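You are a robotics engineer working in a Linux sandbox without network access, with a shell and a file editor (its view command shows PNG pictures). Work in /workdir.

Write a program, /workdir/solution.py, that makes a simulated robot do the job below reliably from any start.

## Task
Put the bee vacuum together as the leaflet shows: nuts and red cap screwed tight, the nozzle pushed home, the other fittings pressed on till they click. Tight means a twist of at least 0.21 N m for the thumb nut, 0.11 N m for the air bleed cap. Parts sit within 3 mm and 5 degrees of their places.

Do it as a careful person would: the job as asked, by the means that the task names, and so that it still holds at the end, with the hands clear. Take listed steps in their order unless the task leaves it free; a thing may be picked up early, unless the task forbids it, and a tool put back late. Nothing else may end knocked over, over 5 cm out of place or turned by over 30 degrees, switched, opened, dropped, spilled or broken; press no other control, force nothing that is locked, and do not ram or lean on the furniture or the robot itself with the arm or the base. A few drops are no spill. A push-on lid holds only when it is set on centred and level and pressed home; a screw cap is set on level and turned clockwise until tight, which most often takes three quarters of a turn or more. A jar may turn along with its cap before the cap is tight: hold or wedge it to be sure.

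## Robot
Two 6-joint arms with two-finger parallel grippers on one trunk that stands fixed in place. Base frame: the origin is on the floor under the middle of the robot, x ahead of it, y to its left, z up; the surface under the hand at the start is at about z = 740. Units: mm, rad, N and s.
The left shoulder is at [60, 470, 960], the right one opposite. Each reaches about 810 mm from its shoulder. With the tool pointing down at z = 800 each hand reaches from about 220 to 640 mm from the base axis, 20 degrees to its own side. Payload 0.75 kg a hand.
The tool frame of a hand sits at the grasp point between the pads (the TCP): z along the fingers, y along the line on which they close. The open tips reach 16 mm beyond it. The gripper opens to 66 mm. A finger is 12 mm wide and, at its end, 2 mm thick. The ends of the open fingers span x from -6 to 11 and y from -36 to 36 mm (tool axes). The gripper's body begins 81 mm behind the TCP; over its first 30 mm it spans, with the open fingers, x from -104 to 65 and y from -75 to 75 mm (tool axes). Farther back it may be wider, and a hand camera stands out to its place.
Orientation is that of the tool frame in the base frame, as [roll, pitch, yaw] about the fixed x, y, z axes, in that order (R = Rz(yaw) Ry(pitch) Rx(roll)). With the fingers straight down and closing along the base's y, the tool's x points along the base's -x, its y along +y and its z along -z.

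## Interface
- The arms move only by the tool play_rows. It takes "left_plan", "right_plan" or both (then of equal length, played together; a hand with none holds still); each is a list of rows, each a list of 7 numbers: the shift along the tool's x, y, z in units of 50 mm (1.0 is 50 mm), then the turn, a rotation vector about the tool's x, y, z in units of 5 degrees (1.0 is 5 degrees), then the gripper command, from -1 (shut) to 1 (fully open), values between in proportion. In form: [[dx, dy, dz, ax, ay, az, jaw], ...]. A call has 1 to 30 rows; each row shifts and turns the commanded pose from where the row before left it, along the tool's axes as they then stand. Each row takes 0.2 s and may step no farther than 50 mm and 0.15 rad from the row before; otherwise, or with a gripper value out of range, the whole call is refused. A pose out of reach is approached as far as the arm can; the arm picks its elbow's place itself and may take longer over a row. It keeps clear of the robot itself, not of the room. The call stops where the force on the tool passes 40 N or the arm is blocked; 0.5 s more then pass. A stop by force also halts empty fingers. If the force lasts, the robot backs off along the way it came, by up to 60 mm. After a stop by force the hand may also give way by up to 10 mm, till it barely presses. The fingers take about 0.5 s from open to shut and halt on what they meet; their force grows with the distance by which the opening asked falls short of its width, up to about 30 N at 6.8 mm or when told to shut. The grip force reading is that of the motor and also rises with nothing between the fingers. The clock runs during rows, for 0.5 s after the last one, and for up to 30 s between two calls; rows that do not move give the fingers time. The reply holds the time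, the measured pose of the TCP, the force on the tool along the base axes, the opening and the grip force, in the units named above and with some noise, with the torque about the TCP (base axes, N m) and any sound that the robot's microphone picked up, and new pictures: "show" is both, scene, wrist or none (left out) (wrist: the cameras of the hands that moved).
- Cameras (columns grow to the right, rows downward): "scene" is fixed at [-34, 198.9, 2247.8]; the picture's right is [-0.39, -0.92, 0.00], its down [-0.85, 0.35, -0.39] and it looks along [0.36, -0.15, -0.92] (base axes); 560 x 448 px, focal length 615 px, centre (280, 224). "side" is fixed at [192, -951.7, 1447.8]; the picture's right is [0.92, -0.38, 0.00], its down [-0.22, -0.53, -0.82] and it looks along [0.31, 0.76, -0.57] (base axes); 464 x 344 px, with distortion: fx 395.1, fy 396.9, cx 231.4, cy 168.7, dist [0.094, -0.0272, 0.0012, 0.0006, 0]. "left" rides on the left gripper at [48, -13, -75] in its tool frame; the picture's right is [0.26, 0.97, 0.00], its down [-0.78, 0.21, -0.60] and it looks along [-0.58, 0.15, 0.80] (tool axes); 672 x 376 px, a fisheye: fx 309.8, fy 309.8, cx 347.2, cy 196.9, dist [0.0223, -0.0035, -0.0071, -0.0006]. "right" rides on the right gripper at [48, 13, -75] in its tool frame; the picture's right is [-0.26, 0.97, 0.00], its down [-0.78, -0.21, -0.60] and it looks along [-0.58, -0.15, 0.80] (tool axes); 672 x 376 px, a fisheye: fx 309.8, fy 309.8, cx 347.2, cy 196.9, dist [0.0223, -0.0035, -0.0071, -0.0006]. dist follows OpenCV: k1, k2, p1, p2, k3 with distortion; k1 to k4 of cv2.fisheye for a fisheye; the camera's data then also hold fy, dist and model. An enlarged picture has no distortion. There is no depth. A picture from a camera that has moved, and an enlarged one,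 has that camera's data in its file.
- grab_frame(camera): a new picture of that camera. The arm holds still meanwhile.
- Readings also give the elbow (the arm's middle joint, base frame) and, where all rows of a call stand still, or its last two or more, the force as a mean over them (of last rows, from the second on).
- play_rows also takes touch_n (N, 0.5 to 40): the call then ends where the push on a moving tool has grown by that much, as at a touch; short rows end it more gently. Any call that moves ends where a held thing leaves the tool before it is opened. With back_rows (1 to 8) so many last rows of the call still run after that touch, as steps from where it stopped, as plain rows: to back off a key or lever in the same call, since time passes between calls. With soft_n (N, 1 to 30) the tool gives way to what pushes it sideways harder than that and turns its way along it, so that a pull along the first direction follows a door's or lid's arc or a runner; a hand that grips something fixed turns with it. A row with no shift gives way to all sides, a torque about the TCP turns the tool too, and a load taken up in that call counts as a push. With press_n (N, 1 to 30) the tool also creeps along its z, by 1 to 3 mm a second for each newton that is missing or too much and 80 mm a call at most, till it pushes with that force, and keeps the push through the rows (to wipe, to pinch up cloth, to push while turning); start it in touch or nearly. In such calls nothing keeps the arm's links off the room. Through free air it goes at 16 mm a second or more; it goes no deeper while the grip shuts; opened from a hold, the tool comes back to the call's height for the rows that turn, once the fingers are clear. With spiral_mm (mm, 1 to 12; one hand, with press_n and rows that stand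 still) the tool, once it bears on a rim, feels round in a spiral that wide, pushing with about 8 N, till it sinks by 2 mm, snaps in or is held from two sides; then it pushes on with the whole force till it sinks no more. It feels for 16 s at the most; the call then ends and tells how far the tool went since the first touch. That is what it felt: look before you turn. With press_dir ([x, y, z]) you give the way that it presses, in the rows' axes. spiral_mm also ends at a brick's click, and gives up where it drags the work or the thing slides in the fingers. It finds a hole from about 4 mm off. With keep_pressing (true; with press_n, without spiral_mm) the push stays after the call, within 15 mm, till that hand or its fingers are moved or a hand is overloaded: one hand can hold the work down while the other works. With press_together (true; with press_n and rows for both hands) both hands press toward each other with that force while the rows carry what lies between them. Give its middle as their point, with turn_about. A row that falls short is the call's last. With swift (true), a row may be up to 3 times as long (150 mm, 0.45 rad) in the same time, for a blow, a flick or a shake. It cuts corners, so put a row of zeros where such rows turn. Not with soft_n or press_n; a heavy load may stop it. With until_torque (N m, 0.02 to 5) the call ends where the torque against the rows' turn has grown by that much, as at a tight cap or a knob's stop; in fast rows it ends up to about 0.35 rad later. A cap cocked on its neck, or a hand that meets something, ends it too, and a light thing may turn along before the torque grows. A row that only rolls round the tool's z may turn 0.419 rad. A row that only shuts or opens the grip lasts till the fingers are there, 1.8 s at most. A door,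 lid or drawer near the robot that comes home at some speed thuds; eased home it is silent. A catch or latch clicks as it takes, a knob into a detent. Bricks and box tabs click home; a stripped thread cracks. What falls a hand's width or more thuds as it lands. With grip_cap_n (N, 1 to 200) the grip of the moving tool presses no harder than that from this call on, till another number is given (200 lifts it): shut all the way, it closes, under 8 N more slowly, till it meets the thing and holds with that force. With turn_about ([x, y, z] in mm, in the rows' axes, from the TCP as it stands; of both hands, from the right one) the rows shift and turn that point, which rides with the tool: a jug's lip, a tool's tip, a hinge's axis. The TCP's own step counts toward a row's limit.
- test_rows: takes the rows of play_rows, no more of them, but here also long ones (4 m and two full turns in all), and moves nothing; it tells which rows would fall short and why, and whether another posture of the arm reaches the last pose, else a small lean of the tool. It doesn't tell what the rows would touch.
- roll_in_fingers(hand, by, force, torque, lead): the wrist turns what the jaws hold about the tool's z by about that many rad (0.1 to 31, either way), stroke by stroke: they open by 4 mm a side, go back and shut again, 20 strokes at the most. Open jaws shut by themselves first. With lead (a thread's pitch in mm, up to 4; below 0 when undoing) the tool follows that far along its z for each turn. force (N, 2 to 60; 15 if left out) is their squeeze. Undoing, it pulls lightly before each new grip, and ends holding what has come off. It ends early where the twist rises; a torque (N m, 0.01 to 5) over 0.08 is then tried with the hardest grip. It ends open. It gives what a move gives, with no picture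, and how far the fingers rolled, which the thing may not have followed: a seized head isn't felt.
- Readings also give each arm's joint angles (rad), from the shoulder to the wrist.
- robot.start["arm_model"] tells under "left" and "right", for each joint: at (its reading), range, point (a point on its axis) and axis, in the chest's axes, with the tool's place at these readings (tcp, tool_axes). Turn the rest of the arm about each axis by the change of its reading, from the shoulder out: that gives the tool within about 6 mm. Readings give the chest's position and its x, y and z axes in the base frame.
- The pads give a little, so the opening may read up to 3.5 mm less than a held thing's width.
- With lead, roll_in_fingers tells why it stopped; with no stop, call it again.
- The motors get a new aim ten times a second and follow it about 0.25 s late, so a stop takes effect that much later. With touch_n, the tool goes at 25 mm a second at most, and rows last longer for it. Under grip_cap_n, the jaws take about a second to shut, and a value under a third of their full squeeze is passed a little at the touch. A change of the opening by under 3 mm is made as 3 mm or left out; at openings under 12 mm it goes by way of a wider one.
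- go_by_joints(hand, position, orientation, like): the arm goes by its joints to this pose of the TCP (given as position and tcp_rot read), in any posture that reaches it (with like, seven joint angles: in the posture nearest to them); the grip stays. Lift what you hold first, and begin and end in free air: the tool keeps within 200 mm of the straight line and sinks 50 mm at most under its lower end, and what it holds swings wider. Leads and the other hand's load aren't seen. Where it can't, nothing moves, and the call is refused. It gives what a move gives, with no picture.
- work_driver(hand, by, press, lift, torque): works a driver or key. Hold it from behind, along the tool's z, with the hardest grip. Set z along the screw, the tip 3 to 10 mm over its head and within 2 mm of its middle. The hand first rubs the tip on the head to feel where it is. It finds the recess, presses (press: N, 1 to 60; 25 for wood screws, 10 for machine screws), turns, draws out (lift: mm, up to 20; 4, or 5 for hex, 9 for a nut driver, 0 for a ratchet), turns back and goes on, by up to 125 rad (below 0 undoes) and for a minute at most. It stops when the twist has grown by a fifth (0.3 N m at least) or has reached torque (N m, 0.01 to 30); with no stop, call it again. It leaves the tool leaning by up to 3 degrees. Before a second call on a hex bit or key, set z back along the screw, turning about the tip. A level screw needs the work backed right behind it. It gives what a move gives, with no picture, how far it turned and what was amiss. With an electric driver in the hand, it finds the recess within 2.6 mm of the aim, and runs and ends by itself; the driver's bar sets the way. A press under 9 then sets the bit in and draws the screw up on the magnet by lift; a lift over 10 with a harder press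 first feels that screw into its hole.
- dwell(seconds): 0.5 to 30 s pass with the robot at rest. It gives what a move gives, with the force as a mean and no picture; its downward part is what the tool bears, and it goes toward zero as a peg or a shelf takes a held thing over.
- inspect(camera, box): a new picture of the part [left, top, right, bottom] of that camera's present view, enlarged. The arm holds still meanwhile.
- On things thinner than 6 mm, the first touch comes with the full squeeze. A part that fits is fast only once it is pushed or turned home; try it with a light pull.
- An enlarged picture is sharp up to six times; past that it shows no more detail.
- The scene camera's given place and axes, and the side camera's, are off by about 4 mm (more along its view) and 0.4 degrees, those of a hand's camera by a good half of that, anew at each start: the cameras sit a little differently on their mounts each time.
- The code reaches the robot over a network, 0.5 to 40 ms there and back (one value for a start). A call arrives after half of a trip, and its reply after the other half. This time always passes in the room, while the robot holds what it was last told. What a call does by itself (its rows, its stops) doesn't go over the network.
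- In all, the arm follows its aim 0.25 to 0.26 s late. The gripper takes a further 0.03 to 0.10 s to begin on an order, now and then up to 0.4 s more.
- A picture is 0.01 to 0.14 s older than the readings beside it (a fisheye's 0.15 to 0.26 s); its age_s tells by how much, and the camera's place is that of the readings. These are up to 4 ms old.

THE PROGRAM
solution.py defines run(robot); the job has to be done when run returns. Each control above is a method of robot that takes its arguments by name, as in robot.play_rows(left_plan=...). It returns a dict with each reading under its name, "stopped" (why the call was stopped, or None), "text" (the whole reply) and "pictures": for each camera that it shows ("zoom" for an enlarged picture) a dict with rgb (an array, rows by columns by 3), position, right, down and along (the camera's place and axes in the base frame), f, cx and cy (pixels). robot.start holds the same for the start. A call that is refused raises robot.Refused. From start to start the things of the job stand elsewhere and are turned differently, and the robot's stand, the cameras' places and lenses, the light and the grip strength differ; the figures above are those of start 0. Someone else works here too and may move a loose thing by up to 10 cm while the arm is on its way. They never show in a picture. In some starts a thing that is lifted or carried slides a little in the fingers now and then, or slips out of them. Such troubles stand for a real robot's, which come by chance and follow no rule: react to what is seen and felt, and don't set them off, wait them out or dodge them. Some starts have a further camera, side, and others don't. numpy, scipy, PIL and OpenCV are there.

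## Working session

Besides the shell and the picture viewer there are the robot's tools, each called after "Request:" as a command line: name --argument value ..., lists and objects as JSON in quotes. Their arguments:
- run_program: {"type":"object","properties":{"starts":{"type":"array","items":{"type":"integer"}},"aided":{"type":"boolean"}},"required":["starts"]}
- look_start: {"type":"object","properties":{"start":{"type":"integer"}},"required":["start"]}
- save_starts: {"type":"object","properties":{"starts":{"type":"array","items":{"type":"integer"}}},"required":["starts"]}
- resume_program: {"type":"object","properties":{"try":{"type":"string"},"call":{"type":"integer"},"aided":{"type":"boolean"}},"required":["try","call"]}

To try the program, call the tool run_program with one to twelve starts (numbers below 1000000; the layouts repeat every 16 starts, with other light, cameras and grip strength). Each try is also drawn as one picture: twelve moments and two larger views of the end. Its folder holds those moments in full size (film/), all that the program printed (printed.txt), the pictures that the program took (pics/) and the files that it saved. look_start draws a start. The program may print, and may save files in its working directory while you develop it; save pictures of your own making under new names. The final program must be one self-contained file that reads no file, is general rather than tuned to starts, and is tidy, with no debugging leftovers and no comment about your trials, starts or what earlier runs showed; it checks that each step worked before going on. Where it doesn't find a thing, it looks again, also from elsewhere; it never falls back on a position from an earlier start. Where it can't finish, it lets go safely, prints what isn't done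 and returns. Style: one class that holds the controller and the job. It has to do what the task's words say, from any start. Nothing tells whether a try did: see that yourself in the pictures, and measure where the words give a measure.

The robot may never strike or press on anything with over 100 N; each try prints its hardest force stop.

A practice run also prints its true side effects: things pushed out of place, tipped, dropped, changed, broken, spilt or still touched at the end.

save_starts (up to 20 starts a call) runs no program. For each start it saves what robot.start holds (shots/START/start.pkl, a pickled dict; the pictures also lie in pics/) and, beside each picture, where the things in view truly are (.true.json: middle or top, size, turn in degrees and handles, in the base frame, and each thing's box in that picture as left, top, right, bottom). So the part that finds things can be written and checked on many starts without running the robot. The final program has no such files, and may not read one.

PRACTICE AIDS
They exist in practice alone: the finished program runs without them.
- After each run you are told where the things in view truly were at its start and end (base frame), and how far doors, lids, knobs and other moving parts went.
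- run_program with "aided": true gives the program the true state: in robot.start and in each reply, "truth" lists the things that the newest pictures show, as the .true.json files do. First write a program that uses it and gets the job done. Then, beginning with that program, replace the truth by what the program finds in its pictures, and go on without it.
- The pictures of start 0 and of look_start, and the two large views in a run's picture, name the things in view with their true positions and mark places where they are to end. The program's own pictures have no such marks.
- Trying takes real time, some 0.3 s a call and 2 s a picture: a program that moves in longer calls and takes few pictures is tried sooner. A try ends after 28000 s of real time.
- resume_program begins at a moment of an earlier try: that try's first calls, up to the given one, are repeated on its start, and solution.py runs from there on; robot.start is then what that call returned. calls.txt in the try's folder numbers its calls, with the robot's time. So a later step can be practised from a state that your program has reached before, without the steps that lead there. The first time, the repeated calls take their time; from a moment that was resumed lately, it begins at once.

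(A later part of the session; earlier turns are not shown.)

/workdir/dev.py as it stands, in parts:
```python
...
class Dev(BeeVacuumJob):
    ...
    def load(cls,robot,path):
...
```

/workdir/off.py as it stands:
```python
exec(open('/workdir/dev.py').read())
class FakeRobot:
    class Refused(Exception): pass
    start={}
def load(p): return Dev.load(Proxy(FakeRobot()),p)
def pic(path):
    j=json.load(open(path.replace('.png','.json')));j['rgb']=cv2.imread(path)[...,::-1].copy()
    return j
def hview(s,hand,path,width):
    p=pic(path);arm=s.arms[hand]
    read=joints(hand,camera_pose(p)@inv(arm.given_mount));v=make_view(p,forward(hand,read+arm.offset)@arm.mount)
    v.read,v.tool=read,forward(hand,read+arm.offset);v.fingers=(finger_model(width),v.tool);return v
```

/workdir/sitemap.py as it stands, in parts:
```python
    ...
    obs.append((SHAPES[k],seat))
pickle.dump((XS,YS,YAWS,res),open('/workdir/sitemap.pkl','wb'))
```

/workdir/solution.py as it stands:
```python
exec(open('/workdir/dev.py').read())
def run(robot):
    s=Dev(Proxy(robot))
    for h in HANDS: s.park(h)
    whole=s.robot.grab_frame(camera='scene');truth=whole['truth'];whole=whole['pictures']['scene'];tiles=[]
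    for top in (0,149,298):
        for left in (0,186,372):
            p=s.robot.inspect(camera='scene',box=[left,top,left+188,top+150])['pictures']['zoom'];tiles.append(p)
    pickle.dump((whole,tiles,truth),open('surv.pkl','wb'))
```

View /workdir/v/m.png

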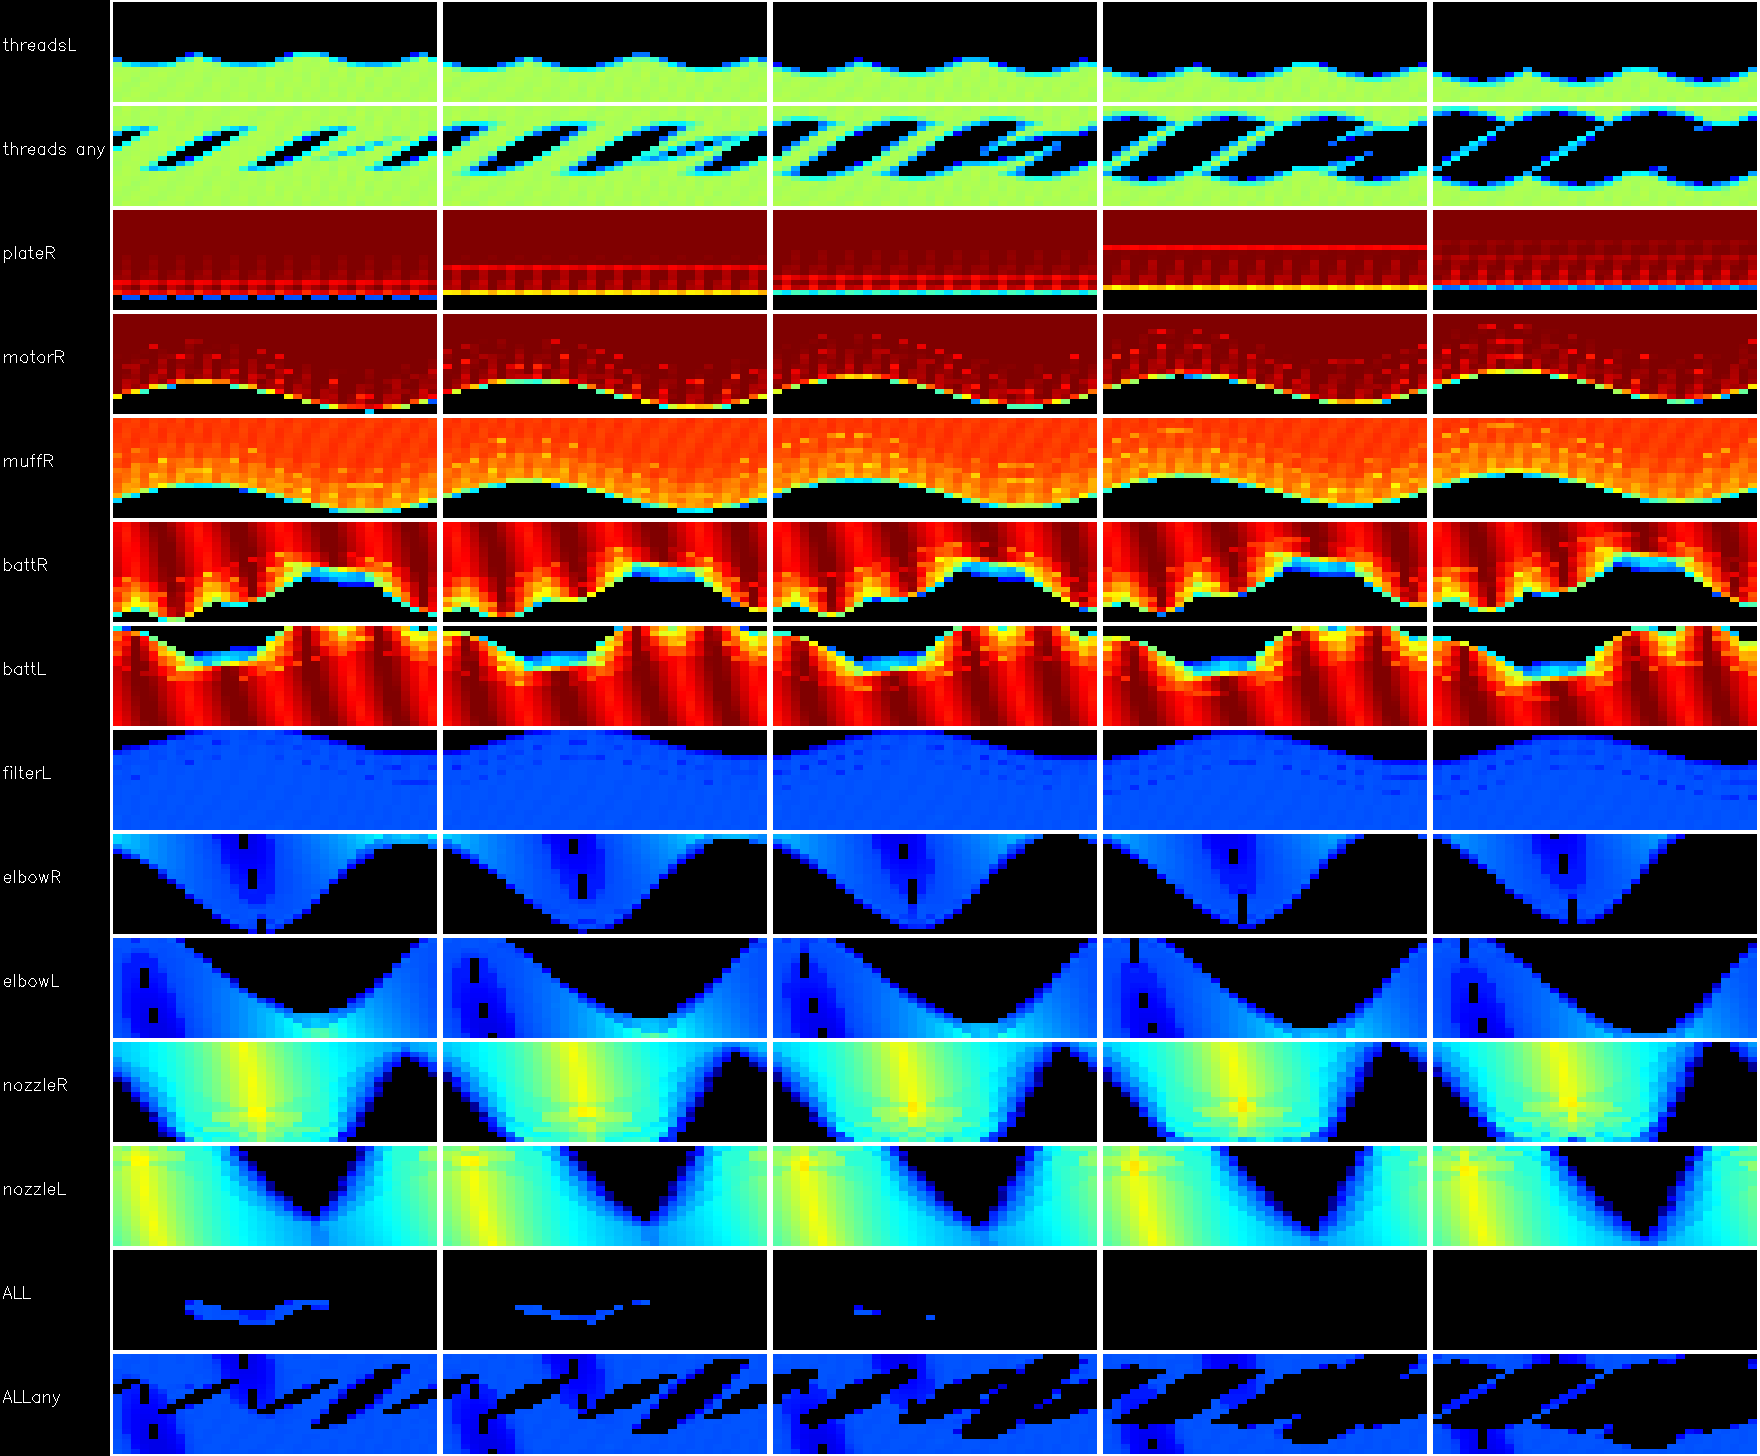

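```bash
cd /workdir && ls runs/052_start4 runs/051_start4 | head -30; sed -e 's/^XS,YS,YAWS=.*/XS,YS,YAWS=np.arange(345,416,10),np.arange(60,201,10),np.arange(-110,-29,5)/' -e 's/sitemap.pkl/sitemap2.pkl/' sitemap.py > /tmp/s2.py; python3 /tmp/s2.py >/dev/null; cat > /tmp/a.py <<'E'
import pickle,numpy as np
XS,YS,YAWS,res=pickle.load(open('/workdir/sitemap2.pkl','rb'));ks=list(dict.fromkeys(k for k,h in res))
L={k:res[k,'left'][0] for k in ks};R={k:res[k,'right'][0] for k in ks}
th=np.min([L[k] for k in ks if k[:3] in('nut','cap')],0)
print('      ',' '.join('%4d'%w for w in YAWS))
for i in(2,4):
  for j,y in enumerate(YS):
    print(XS[i],'%3d'%y,' '.join('%4s'%(''.join(c for c,m in(('t',th),('p',R['plate0']),('e',R['elbow9']),('n',R['nozzle10'])) if m[i,j,k]<4.5) or '.'+('m' if R['motor6'][i,j,k]>4.5 else '')+('b' if R['battery7'][i,j,k]>4.5 else '')) for k in range(len(YAWS))))
print(R['elbow9'][2,6].round(1),res['elbow9','right'][1][2,6]);print(R['nozzle10'][2,6].round(1),res['nozzle10','right'][1][2,6])
E
python3 /tmp/a.py; python3 - <<'E'
import json,glob
for n in range(16):
    t=json.load(open(glob.glob(f'/workdir/shots/{n}/pics/*scene.true.json')[0]));t=t if isinstance(t,list) else t.get('things',t)
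    g=lambda k:[(x['centre'][:2],x['yaw']) for x in t if k in x['name']]
    print(n,g('vacuum can'),g('nozzle'),g('plate'),end=' | ' if n%2==0 else '\n')
E
```

```text
runs/051_start4:
calls.txt
ck_nozzle.pkl
film
film.png
log.pkl
ov
pics
printed.txt
solution.py

runs/052_start4:
calls.txt
ck_nozzle.pkl
film
film.png
log.pkl
ov
pics
printed.txt
solution.py
       -110 -105 -100  -95  -90  -85  -80  -75  -70  -65  -60  -55  -50  -45  -40  -35  -30
365  60   te    t    t    t  .mb  .mb    t    t    t    t    t    t    t    t    t    t   te
365  70   te   te    t  .mb  .mb  .mb  .mb    t    t    t    t    t    t    t    t    t   te
365  80   te    e    e  .mb  .mb  .mb  .mb  .mb  .mb    t    t    t    t    t    t    t   te
365  90    e    e    e    e  .mb  .mb  .mb  .mb  .mb  .mb  .mb  .mb    t    t    t    t   te
365 100    e    e    e    e   .b   .b   .b   .b   .b   .b  .mb  .mb  .mb  .mb  .mb  .mb    e
365 110    e    e    e    e    e   .b   .b   .b   .b   .b   .b   .b   .b   .b  .mb  .mb  .mb
365 120    e    e    e    e    e    e   .b   .b   .b   .b   .b   .b   .b   .b   .b   .b   .b
365 130    e    e    e    e    e    e   .b   .b   .b   .b   .b   .b   .b   .b   .b   .b   .b
365 140    e    e    e    e    e    e    e    .   .b   .b   .b   .b   .b   .b   .b   .b    .
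365 150    e    e    e    e    e    e    e    e    .    .    .    .    .    .    .    .    .
365 160    e    e    e    e    e    e    e    e    e    .    .    .    .    .    .    .    .
365 170   pe   pe   pe   pe   pe   pe   pe   pe   pe   pe    p    p    p    p    p    p    p
365 180   pe   pe   pe   pe   pe   pe   pe   pe   pe   pe   pe    p    p    p    p    p    p
365 190   pe   pe   pe   pe   pe   pe   pe   pe   pe   pe   pe   pe    p    p    p    p    p
365 200   pe   pe   pe   pe   pe   pe   pe   pe   pe   pe   pe   pe   pe    p    p    p    p
385  60   te   te    t    t    t    t    t    t    t    t    t    t    t    t    t    t   te
385  70   te   te   te    t    t  .mb    t    t    t    t    t    t    t    t    t    t   te
385  80   te   te   te    t  .mb  .mb  .mb    t    t    t    t    t    t    t    t    t   te
385  90   te   te   te    e   .b   .b   .b   .b   .b    t    t    t    t    t    t    t   te
385 100   te    e    e    e    e   .b   .b   .b   .b   .b   .b    t    t    t    t    t   te
385 110    e    e    e    e    e   .b   .b   .b   .b   .b   .b   .b   .b    t    t    t   te
385 120    e    e    e    e    e    e   .b   .b   .b   .b   .b   .b   .b   .b   .b   .b    e
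385 130    e    e    e    e    e    e    e    .   .b   .b   .b   .b   .b   .b   .b    .    e
385 140    e    e    e    e    e    e    e    e    .    .    .    .    .    .    .    .    e
385 150    e    e    e    e    e    e    e    e    e    .    .    .    .    .    .    .    e
385 160   pe   pe   pe   pe   pe   pe   pe   pe   pe    p    p    p    p    p    p    p   pe
385 170   pe   pe   pe   pe   pe   pe   pe   pe   pe   pe    p    p    p    p    p    p    p
385 180   pe   pe   pe   pe   pe   pe   pe   pe   pe   pe   pe   pe    p    p    p    p    p
385 190   pe   pe   pe   pe   pe   pe   pe   pe   pe   pe   pe   pe   pe    p    p    p    p
385 200   pe   pe   pe   pe   pe   pe   pe   pe   pe   pe   pe   pe   pe   pe   pe    p    p
[0.  0.  0.  0.  0.  0.  7.1 8.7 8.6 8.4 8.4 8.3 8.3 8.4 8.4 8.4 7.2] [ 0.  0.  0.  0.  0.  0. 48. 48. 48. 40. 40. 40. 40. 40. 40. 40. 48.]
[12.5 12.9 12.9 12.9 12.9 12.9 13.  14.7 14.9 15.1 15.2 15.4 15.5 15.7
 15.9 17.  17.6] [ 0.  0.  0.  0.  0.  0.  0. 10. 10. 10. 10. 10. 10. 10. 10. 10. 10.]
0 [([457.0, -60.0], -169.0)] [([450.0, -484.0], -90.0)] [([383.0, -322.0], -87.0)] | 1 [([468.0, -159.0], -88.0)] [([450.0, -584.0], -90.0)] [([383.0, -423.0], 77.0)]
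2 [([484.0, 67.0], -91.0)] [([450.0, -334.0], -90.0)] [([403.0, -174.0], -86.0)] | 3 [([483.0, -210.0], -90.0)] [([450.0, -634.0], -90.0)] [([378.0, -470.0], 93.0)]
4 [([392.0, -127.0], -173.0)] [([450.0, -534.0], -90.0)] [([388.0, -362.0], -87.0)] | 5 [([441.0, 139.0], -89.0)] [([400.0, -284.0], -90.0)] [([404.0, -108.0], 6.0)]
6 [([472.0, 0.0], 92.0)] [([350.0, -434.0], -90.0)] [([291.0, -288.0], -89.0)] | 7 [([387.0, -129.0], -86.0)] [([400.0, -534.0], -90.0)] [([334.0, -382.0], -91.0)]
8 [([465.0, -160.0], -87.0)] [([450.0, -584.0], -90.0)] [([412.0, -395.0], 3.0)] | 9 [([452.0, 141.0], -88.0)] [([400.0, -284.0], -90.0)] [([413.0, -103.0], 101.0)]
10 [([433.0, -60.0], -90.0)] [([400.0, -484.0], -90.0)] [([379.0, -298.0], -96.0)] | 11 [([435.0, 29.0], -172.0)] [([450.0, -384.0], -90.0)] [([427.0, -217.0], -97.0)]
12 [([409.0, -63.0], -93.0)] [([400.0, -484.0], -90.0)] [([353.0, -327.0], -85.0)] | 13 [([409.0, -70.0], -69.0)] [([400.0, -484.0], -90.0)] [([347.0, -331.0], -5.0)]
14 [([523.0, -136.0], -92.0)] [([500.0, -534.0], -90.0)] [([431.0, -389.0], -86.0)] | 15 [([483.0, -110.0], -90.0)] [([450.0, -534.0], -90.0)] [([378.0, -347.0], -1.0)]
```

```bash
cd /workdir && cat runs/052_start4/solution.py; grep -v '^  \[' runs/052_start4/printed.txt | cut -c1-170 | head -70; grep -l "118" runs/0[12]*/solution.py | tail -1 | xargs cat
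```

```text
exec(open('/workdir/dev.py').read())
def run(robot):
    global VERBOSE,LOG
    s=Dev.load(Proxy(robot),'/workdir/runs/048_start4/ck_nozzle_over.pkl');VERBOSE=1;LOG=[]
    GIVE[:]=np.array([0.9,0.16,0.2,0.5,0.8,3])*DEG/1000
    can=s.thing('can');el=s.thing('elbow');nz=s.thing('nozzle');h='right';a=s.arms[h]
    seat=min(alike('nozzle',NOZZLE_SEAT),key=lambda T:norm(gap(el.seen@T,nz.T)[3:]))
    place=el.seen@seat;A=el.seen[:3,:3]
    s.glide(h,place@at(z=34)@a.grasp,5);s.glide(h,place@at(z=26)@a.grasp,3);s.settle(h,place@at(z=26)@a.grasp,.5,1.5,inv(a.grasp)[:3,3],place[:3,:3])
    aside=np.zeros(3)
    def truth():
        s.robot.grab_frame(camera=h);T=s.robot.truth;return [(T[k][0]['centre'],T[k][0]['yaw'],T[k][0]['tilt']) for k in('elbow','nozzle','can')]
    print(truth());g=-26;push=0;last=-26
    for i in range(90):
        s.follow(h,[joints(h,pose(None,A@aside)@place@at(z=-g)@a.grasp)]*2,push*A[:,1])
        p=A.T@(nz.T[:3,3]-place[:3,3]);err=p*(1,0,1);d=p[1]
        if not push: aside-=0.4*err*(abs(err)>0.4)
        if d>-17 and d-last<0.4 and g-d>1.2: push+=0.6
        g=max(g,min(g+1,d+1.5));last=d
        print('g %.1f push %.1f'%(g,push),'pos',p,'F',(A.T@s.force(h)).round(1),'dq',((joints(h,a.aim)-joints(h,s.read(h)))/DEG)[:5],truth() if i%5==0 and push else '')
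        if 'pop' in s.reading['text'] or push>13 or d>38: break
    print(truth())
    pickle.dump(LOG,open('log.pkl','wb'))
    s.follow(h,[joints(h,pose(None,A@aside)@place@at(z=-d)@a.grasp)]*1,push/2*A[:,1]);s.follow(h,[joints(h,pose(None,A@aside)@place@at(z=-d)@a.grasp)]*2)
    s.let_go(h,60);r=s.measure(h,nz);print(truth(),inv(el.seat)@r);s.rel('elbow','nozzle');s.save('nozzle')
    settle 6 left 0.62
[([410.0, 43.0, 903.0], 20.0, 0), ([441.0, -47.0, 924.0], 20.0, 90), ([395.0, 81.0, 808.0], 21.0, 0)]
g -25.0 push 0.0 pos [ -0.36 -24.68  -0.86] F [ 0.1 -0.1  0.4] dq [ 0.14 -1.08  1.03 -0.11 -0.74] 
g -24.0 push 0.0 pos [ -1.77 -23.02  -2.47] F [-2.6 -1.  -1.1] dq [ 0.03 -1.19  0.33 -0.14 -0.84] 
g -23.0 push 0.0 pos [ -0.25 -21.71  -0.2 ] F [-5.  -3.  -0.5] dq [ 0.06 -1.01  0.17 -0.13 -0.44] 
g -22.0 push 0.0 pos [  0.32 -20.85  -0.02] F [-4.3 -2.3 -1.3] dq [ 0.09 -1.08  0.32 -0.14 -0.48] 
g -21.0 push 0.0 pos [  0.67 -19.17   0.27] F [-3.3 -2.5 -0.8] dq [ 0.06 -1.25  0.67 -0.18 -0.66] 
g -20.0 push 0.0 pos [  0.25 -17.95   0.46] F [-3.5 -2.3  0.4] dq [ 0.04 -1.25  0.72 -0.18 -0.71] 
g -19.0 push 0.0 pos [  0.38 -17.89   0.55] F [-3.6 -2.  -1.2] dq [ 0.13 -1.14  0.57 -0.2  -0.66] 
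g -18.0 push 0.0 pos [ -0.34 -17.39   0.44] F [-3.7 -1.7  0. ] dq [ 0.12 -0.92  0.19 -0.17 -0.53] 
g -17.0 push 0.0 pos [  0.04 -16.71  -0.36] F [-4.  -2.1 -0.7] dq [ 0.13 -1.04  0.3  -0.06 -0.6 ] 
g -16.0 push 0.0 pos [  0.71 -15.78  -0.07] F [-4.1 -2.6 -1.9] dq [ 0.18 -1.18  0.61 -0.08 -0.76] 
g -15.0 push 0.0 pos [  1.04 -15.03  -0.09] F [-3.  -2.5 -0.8] dq [ 0.23 -1.3   0.83 -0.08 -0.87] 
g -14.0 push 0.0 pos [  0.98 -14.9   -0.09] F [-4.1 -3.4 -1.6] dq [ 0.32 -1.26  0.75 -0.1  -0.82] 
g -13.0 push 0.0 pos [  1.14 -14.53  -0.  ] F [-1.9 -2.8 -1.1] dq [ 0.41 -1.3   0.84 -0.11 -0.87] 
g -12.9 push 0.6 pos [  1.19 -14.4    0.18] F [-2.7 -3.7 -1.6] dq [ 0.49 -1.31  0.89 -0.09 -0.95] 
g -11.9 push 0.6 pos [  1.45 -12.47  -0.71] F [3.6 1.4 5. ] dq [ 0.62 -1.92  1.3   0.19 -0.65] 
g -10.9 push 0.6 pos [  1.21 -11.86  -0.6 ] F [ 0.8 -1.7  1.4] dq [ 0.63 -1.15  0.34  0.32 -0.22] [([410.0, 43.0, 903.0], 20.0, 0), ([438.0, -35.0, 924.0], 20.0, 90), ([3
g -10.1 push 0.6 pos [  1.25 -11.58  -0.15] F [-3.  -4.  -0.1] dq [ 0.72 -1.11  0.36  0.2  -0.38] 
g -9.6 push 0.6 pos [  1.22 -11.06   0.06] F [-3.2 -3.1 -0.3] dq [ 0.71 -1.12  0.42  0.29 -0.51] 
g -9.2 push 0.6 pos [  1.3  -10.73   0.03] F [-0.8 -2.5 -1.4] dq [ 0.76 -1.06  0.3   0.21 -0.4 ] 
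g -9.1 push 1.2 pos [  1.24 -10.6    0.03] F [-1.3 -2.2 -1.1] dq [ 0.77 -1.02  0.22  0.21 -0.37] 
g -8.3 push 1.2 pos [ 1.22 -9.77  0.04] F [-2.4 -3.6 -1.5] dq [ 1.01 -1.11  0.36  0.21 -0.58] [([410.0, 43.0, 903.0], 20.0, 0), ([437.0, -33.0, 924.0], 20.0, 90), ([395.0
g -7.3 push 1.2 pos [ 1.24 -8.49  0.42] F [-2.5 -3.7 -2.1] dq [ 0.98 -1.23  0.67  0.17 -0.8 ] 
g -6.3 push 1.2 pos [ 1.02 -7.46  0.22] F [-2.6 -3.3 -1.8] dq [ 0.99 -1.23  0.64  0.11 -0.8 ] 
g -5.3 push 1.2 pos [ 1.22 -6.04  0.2 ] F [-2.8 -4.3 -1.7] dq [ 0.97 -1.35  0.86  0.11 -0.9 ] 
g -4.3 push 1.2 pos [ 1.22 -5.31  0.2 ] F [-2.8 -4.1 -0.7] dq [ 1.01 -1.3   0.78  0.08 -0.84] 
g -3.3 push 1.2 pos [ 1.02 -4.38  0.29] F [-3.3 -4.1 -2.8] dq [ 1.   -1.25  0.7   0.07 -0.82] [([410.0, 43.0, 903.0], 20.0, 0), ([436.0, -28.0, 924.0], 20.0, 90), ([395.0
g -2.3 push 1.2 pos [ 0.89 -3.26  0.37] F [-2.1 -3.9 -2.1] dq [ 0.99 -1.25  0.71  0.07 -0.84] 
g -1.3 push 1.2 pos [ 0.9  -2.   -0.04] F [-2.2 -4.3 -0.7] dq [ 0.97 -1.3   0.73  0.06 -0.8 ] 
g -0.3 push 1.2 pos [0.98 0.42 0.14] F [-2.7 -3.4 -2.3] dq [ 0.87 -1.56  1.23  0.04 -1.05] 
g 0.7 push 1.2 pos [0.86 0.68 0.14] F [-0.2 -3.  -0.7] dq [ 0.93 -1.41  0.96  0.04 -0.92] 
g 1.7 push 1.2 pos [0.83 1.76 0.32] F [-2.8 -4.3 -1.4] dq [ 0.92 -1.42  1.02  0.03 -0.97] [([410.0, 43.0, 903.0], 20.0, 0), ([433.0, -22.0, 924.0], 20.0, 90), ([395.0, 81
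g 2.7 push 1.2 pos [0.86 1.98 0.31] F [-3.4 -3.6 -1.5] dq [ 0.98 -1.31  0.82  0.04 -0.9 ] 
g 3.7 push 1.2 pos [0.88 3.34 0.  ] F [-2.6 -3.5 -1.5] dq [ 0.96 -1.38  0.89  0.02 -0.88] 
g 4.7 push 1.2 pos [0.89 4.3  0.29] F [-3.2 -4.6 -1.2] dq [ 0.98 -1.43  1.06 -0.02 -1.04] 
g 5.7 push 1.2 pos [0.92 4.28 0.19] F [-3.5 -5.2 -1.8] dq [ 1.05 -1.45  1.11  0.01 -1.24] 
g 5.9 push 1.8 pos [1.27 4.36 0.15] F [-3.3 -4.8 -1.1] dq [ 1.13 -1.42  1.04  0.04 -1.23] [([410.0, 43.0, 903.0], 20.0, 0), ([433.0, -20.0, 924.0], 20.0, 90), ([395.0, 81
g 5.9 push 2.4 pos [1.55 4.44 0.32] F [-4.  -5.8  0. ] dq [ 1.35 -1.54  1.28  0.28 -1.5 ] 
g 5.9 push 3.0 pos [1.64 4.43 0.45] F [-4.8 -5.5 -0.9] dq [ 1.61 -1.37  0.94  0.41 -1.26] 
g 6.9 push 3.0 pos [0.62 5.46 0.  ] F [-0.4 -6.4  1.4] dq [ 1.72 -1.49  1.01  0.56 -1.44] 
[([409.0, 44.0, 904.0], 20.0, 1), ([432.0, -19.0, 925.0], 20.0, 89), ([395.0, 82.0, 808.0], 21.0, 0)]
    fit ov000 plate 0.81 n61 [400.1  72.2 863.8] lean 0.1
    fit ov001 nozzle 1.00 n48 [418.5  26.4 922.9] lean 94.2
   measured nozzle (array([  0.83, -49.35, 182.09]), 'lean 94.2')
[([409.0, 44.0, 903.0], 20.0, 0), ([432.0, -20.0, 922.0], 18.0, 94), ([395.0, 82.0, 808.0], 21.0, 0)] [[ -0.27  -0.96  -0.03   0.9 ]
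 [ -0.06   0.05  -1.   -49.35]
 [  0.96  -0.26  -0.07  53.09]
 [  0.     0.     0.     1.  ]]
   TRUE on can elbow [ -0.1   1.5 128.5] tilt 0 yaw -1
   TRUE on can nozzle [  40.  -111.1  182. ] tilt 94 yaw -21
== checkpoint nozzle: call 1113, clock 1653.0
exec(open('/workdir/dev.py').read())
def run(robot):
    global VERBOSE
    s=Dev.load(Proxy(robot),'/workdir/runs/015_start4/ck_moved.pkl');VERBOSE=0;s.mark_table()
    can=s.thing('can')
    for kind,entry in(('cage',118),('cage top',6)):
        th=s.thing(kind);seat=PARTS[kind].seat
        if kind=='cage top': seat=upright(inv(can.T)@s.thing('cage').T)@at(z=94)
        p=s.fetch(th,can.T@seat,entry+22);h=p.hand;seat=inv(can.T)@p.end;VERBOSE=1
        s.travel(h,raised(p.end@s.arms[h].grasp,entry+22))
        T=s.line_up(h,seat,entry+3)
        if entry>50:
            s.glide(h,raised(T,22),12);T=s.line_up(h,seat,17)
        print('short',s.press(h,T,4 if kind=='cage' else 20,beyond=8));s.snap(kind+'2')
        s.let_go(h,s.width(h)+8,60);th.built=True;s.measure(h,th);s.rel(kind);s.save(kind)
```

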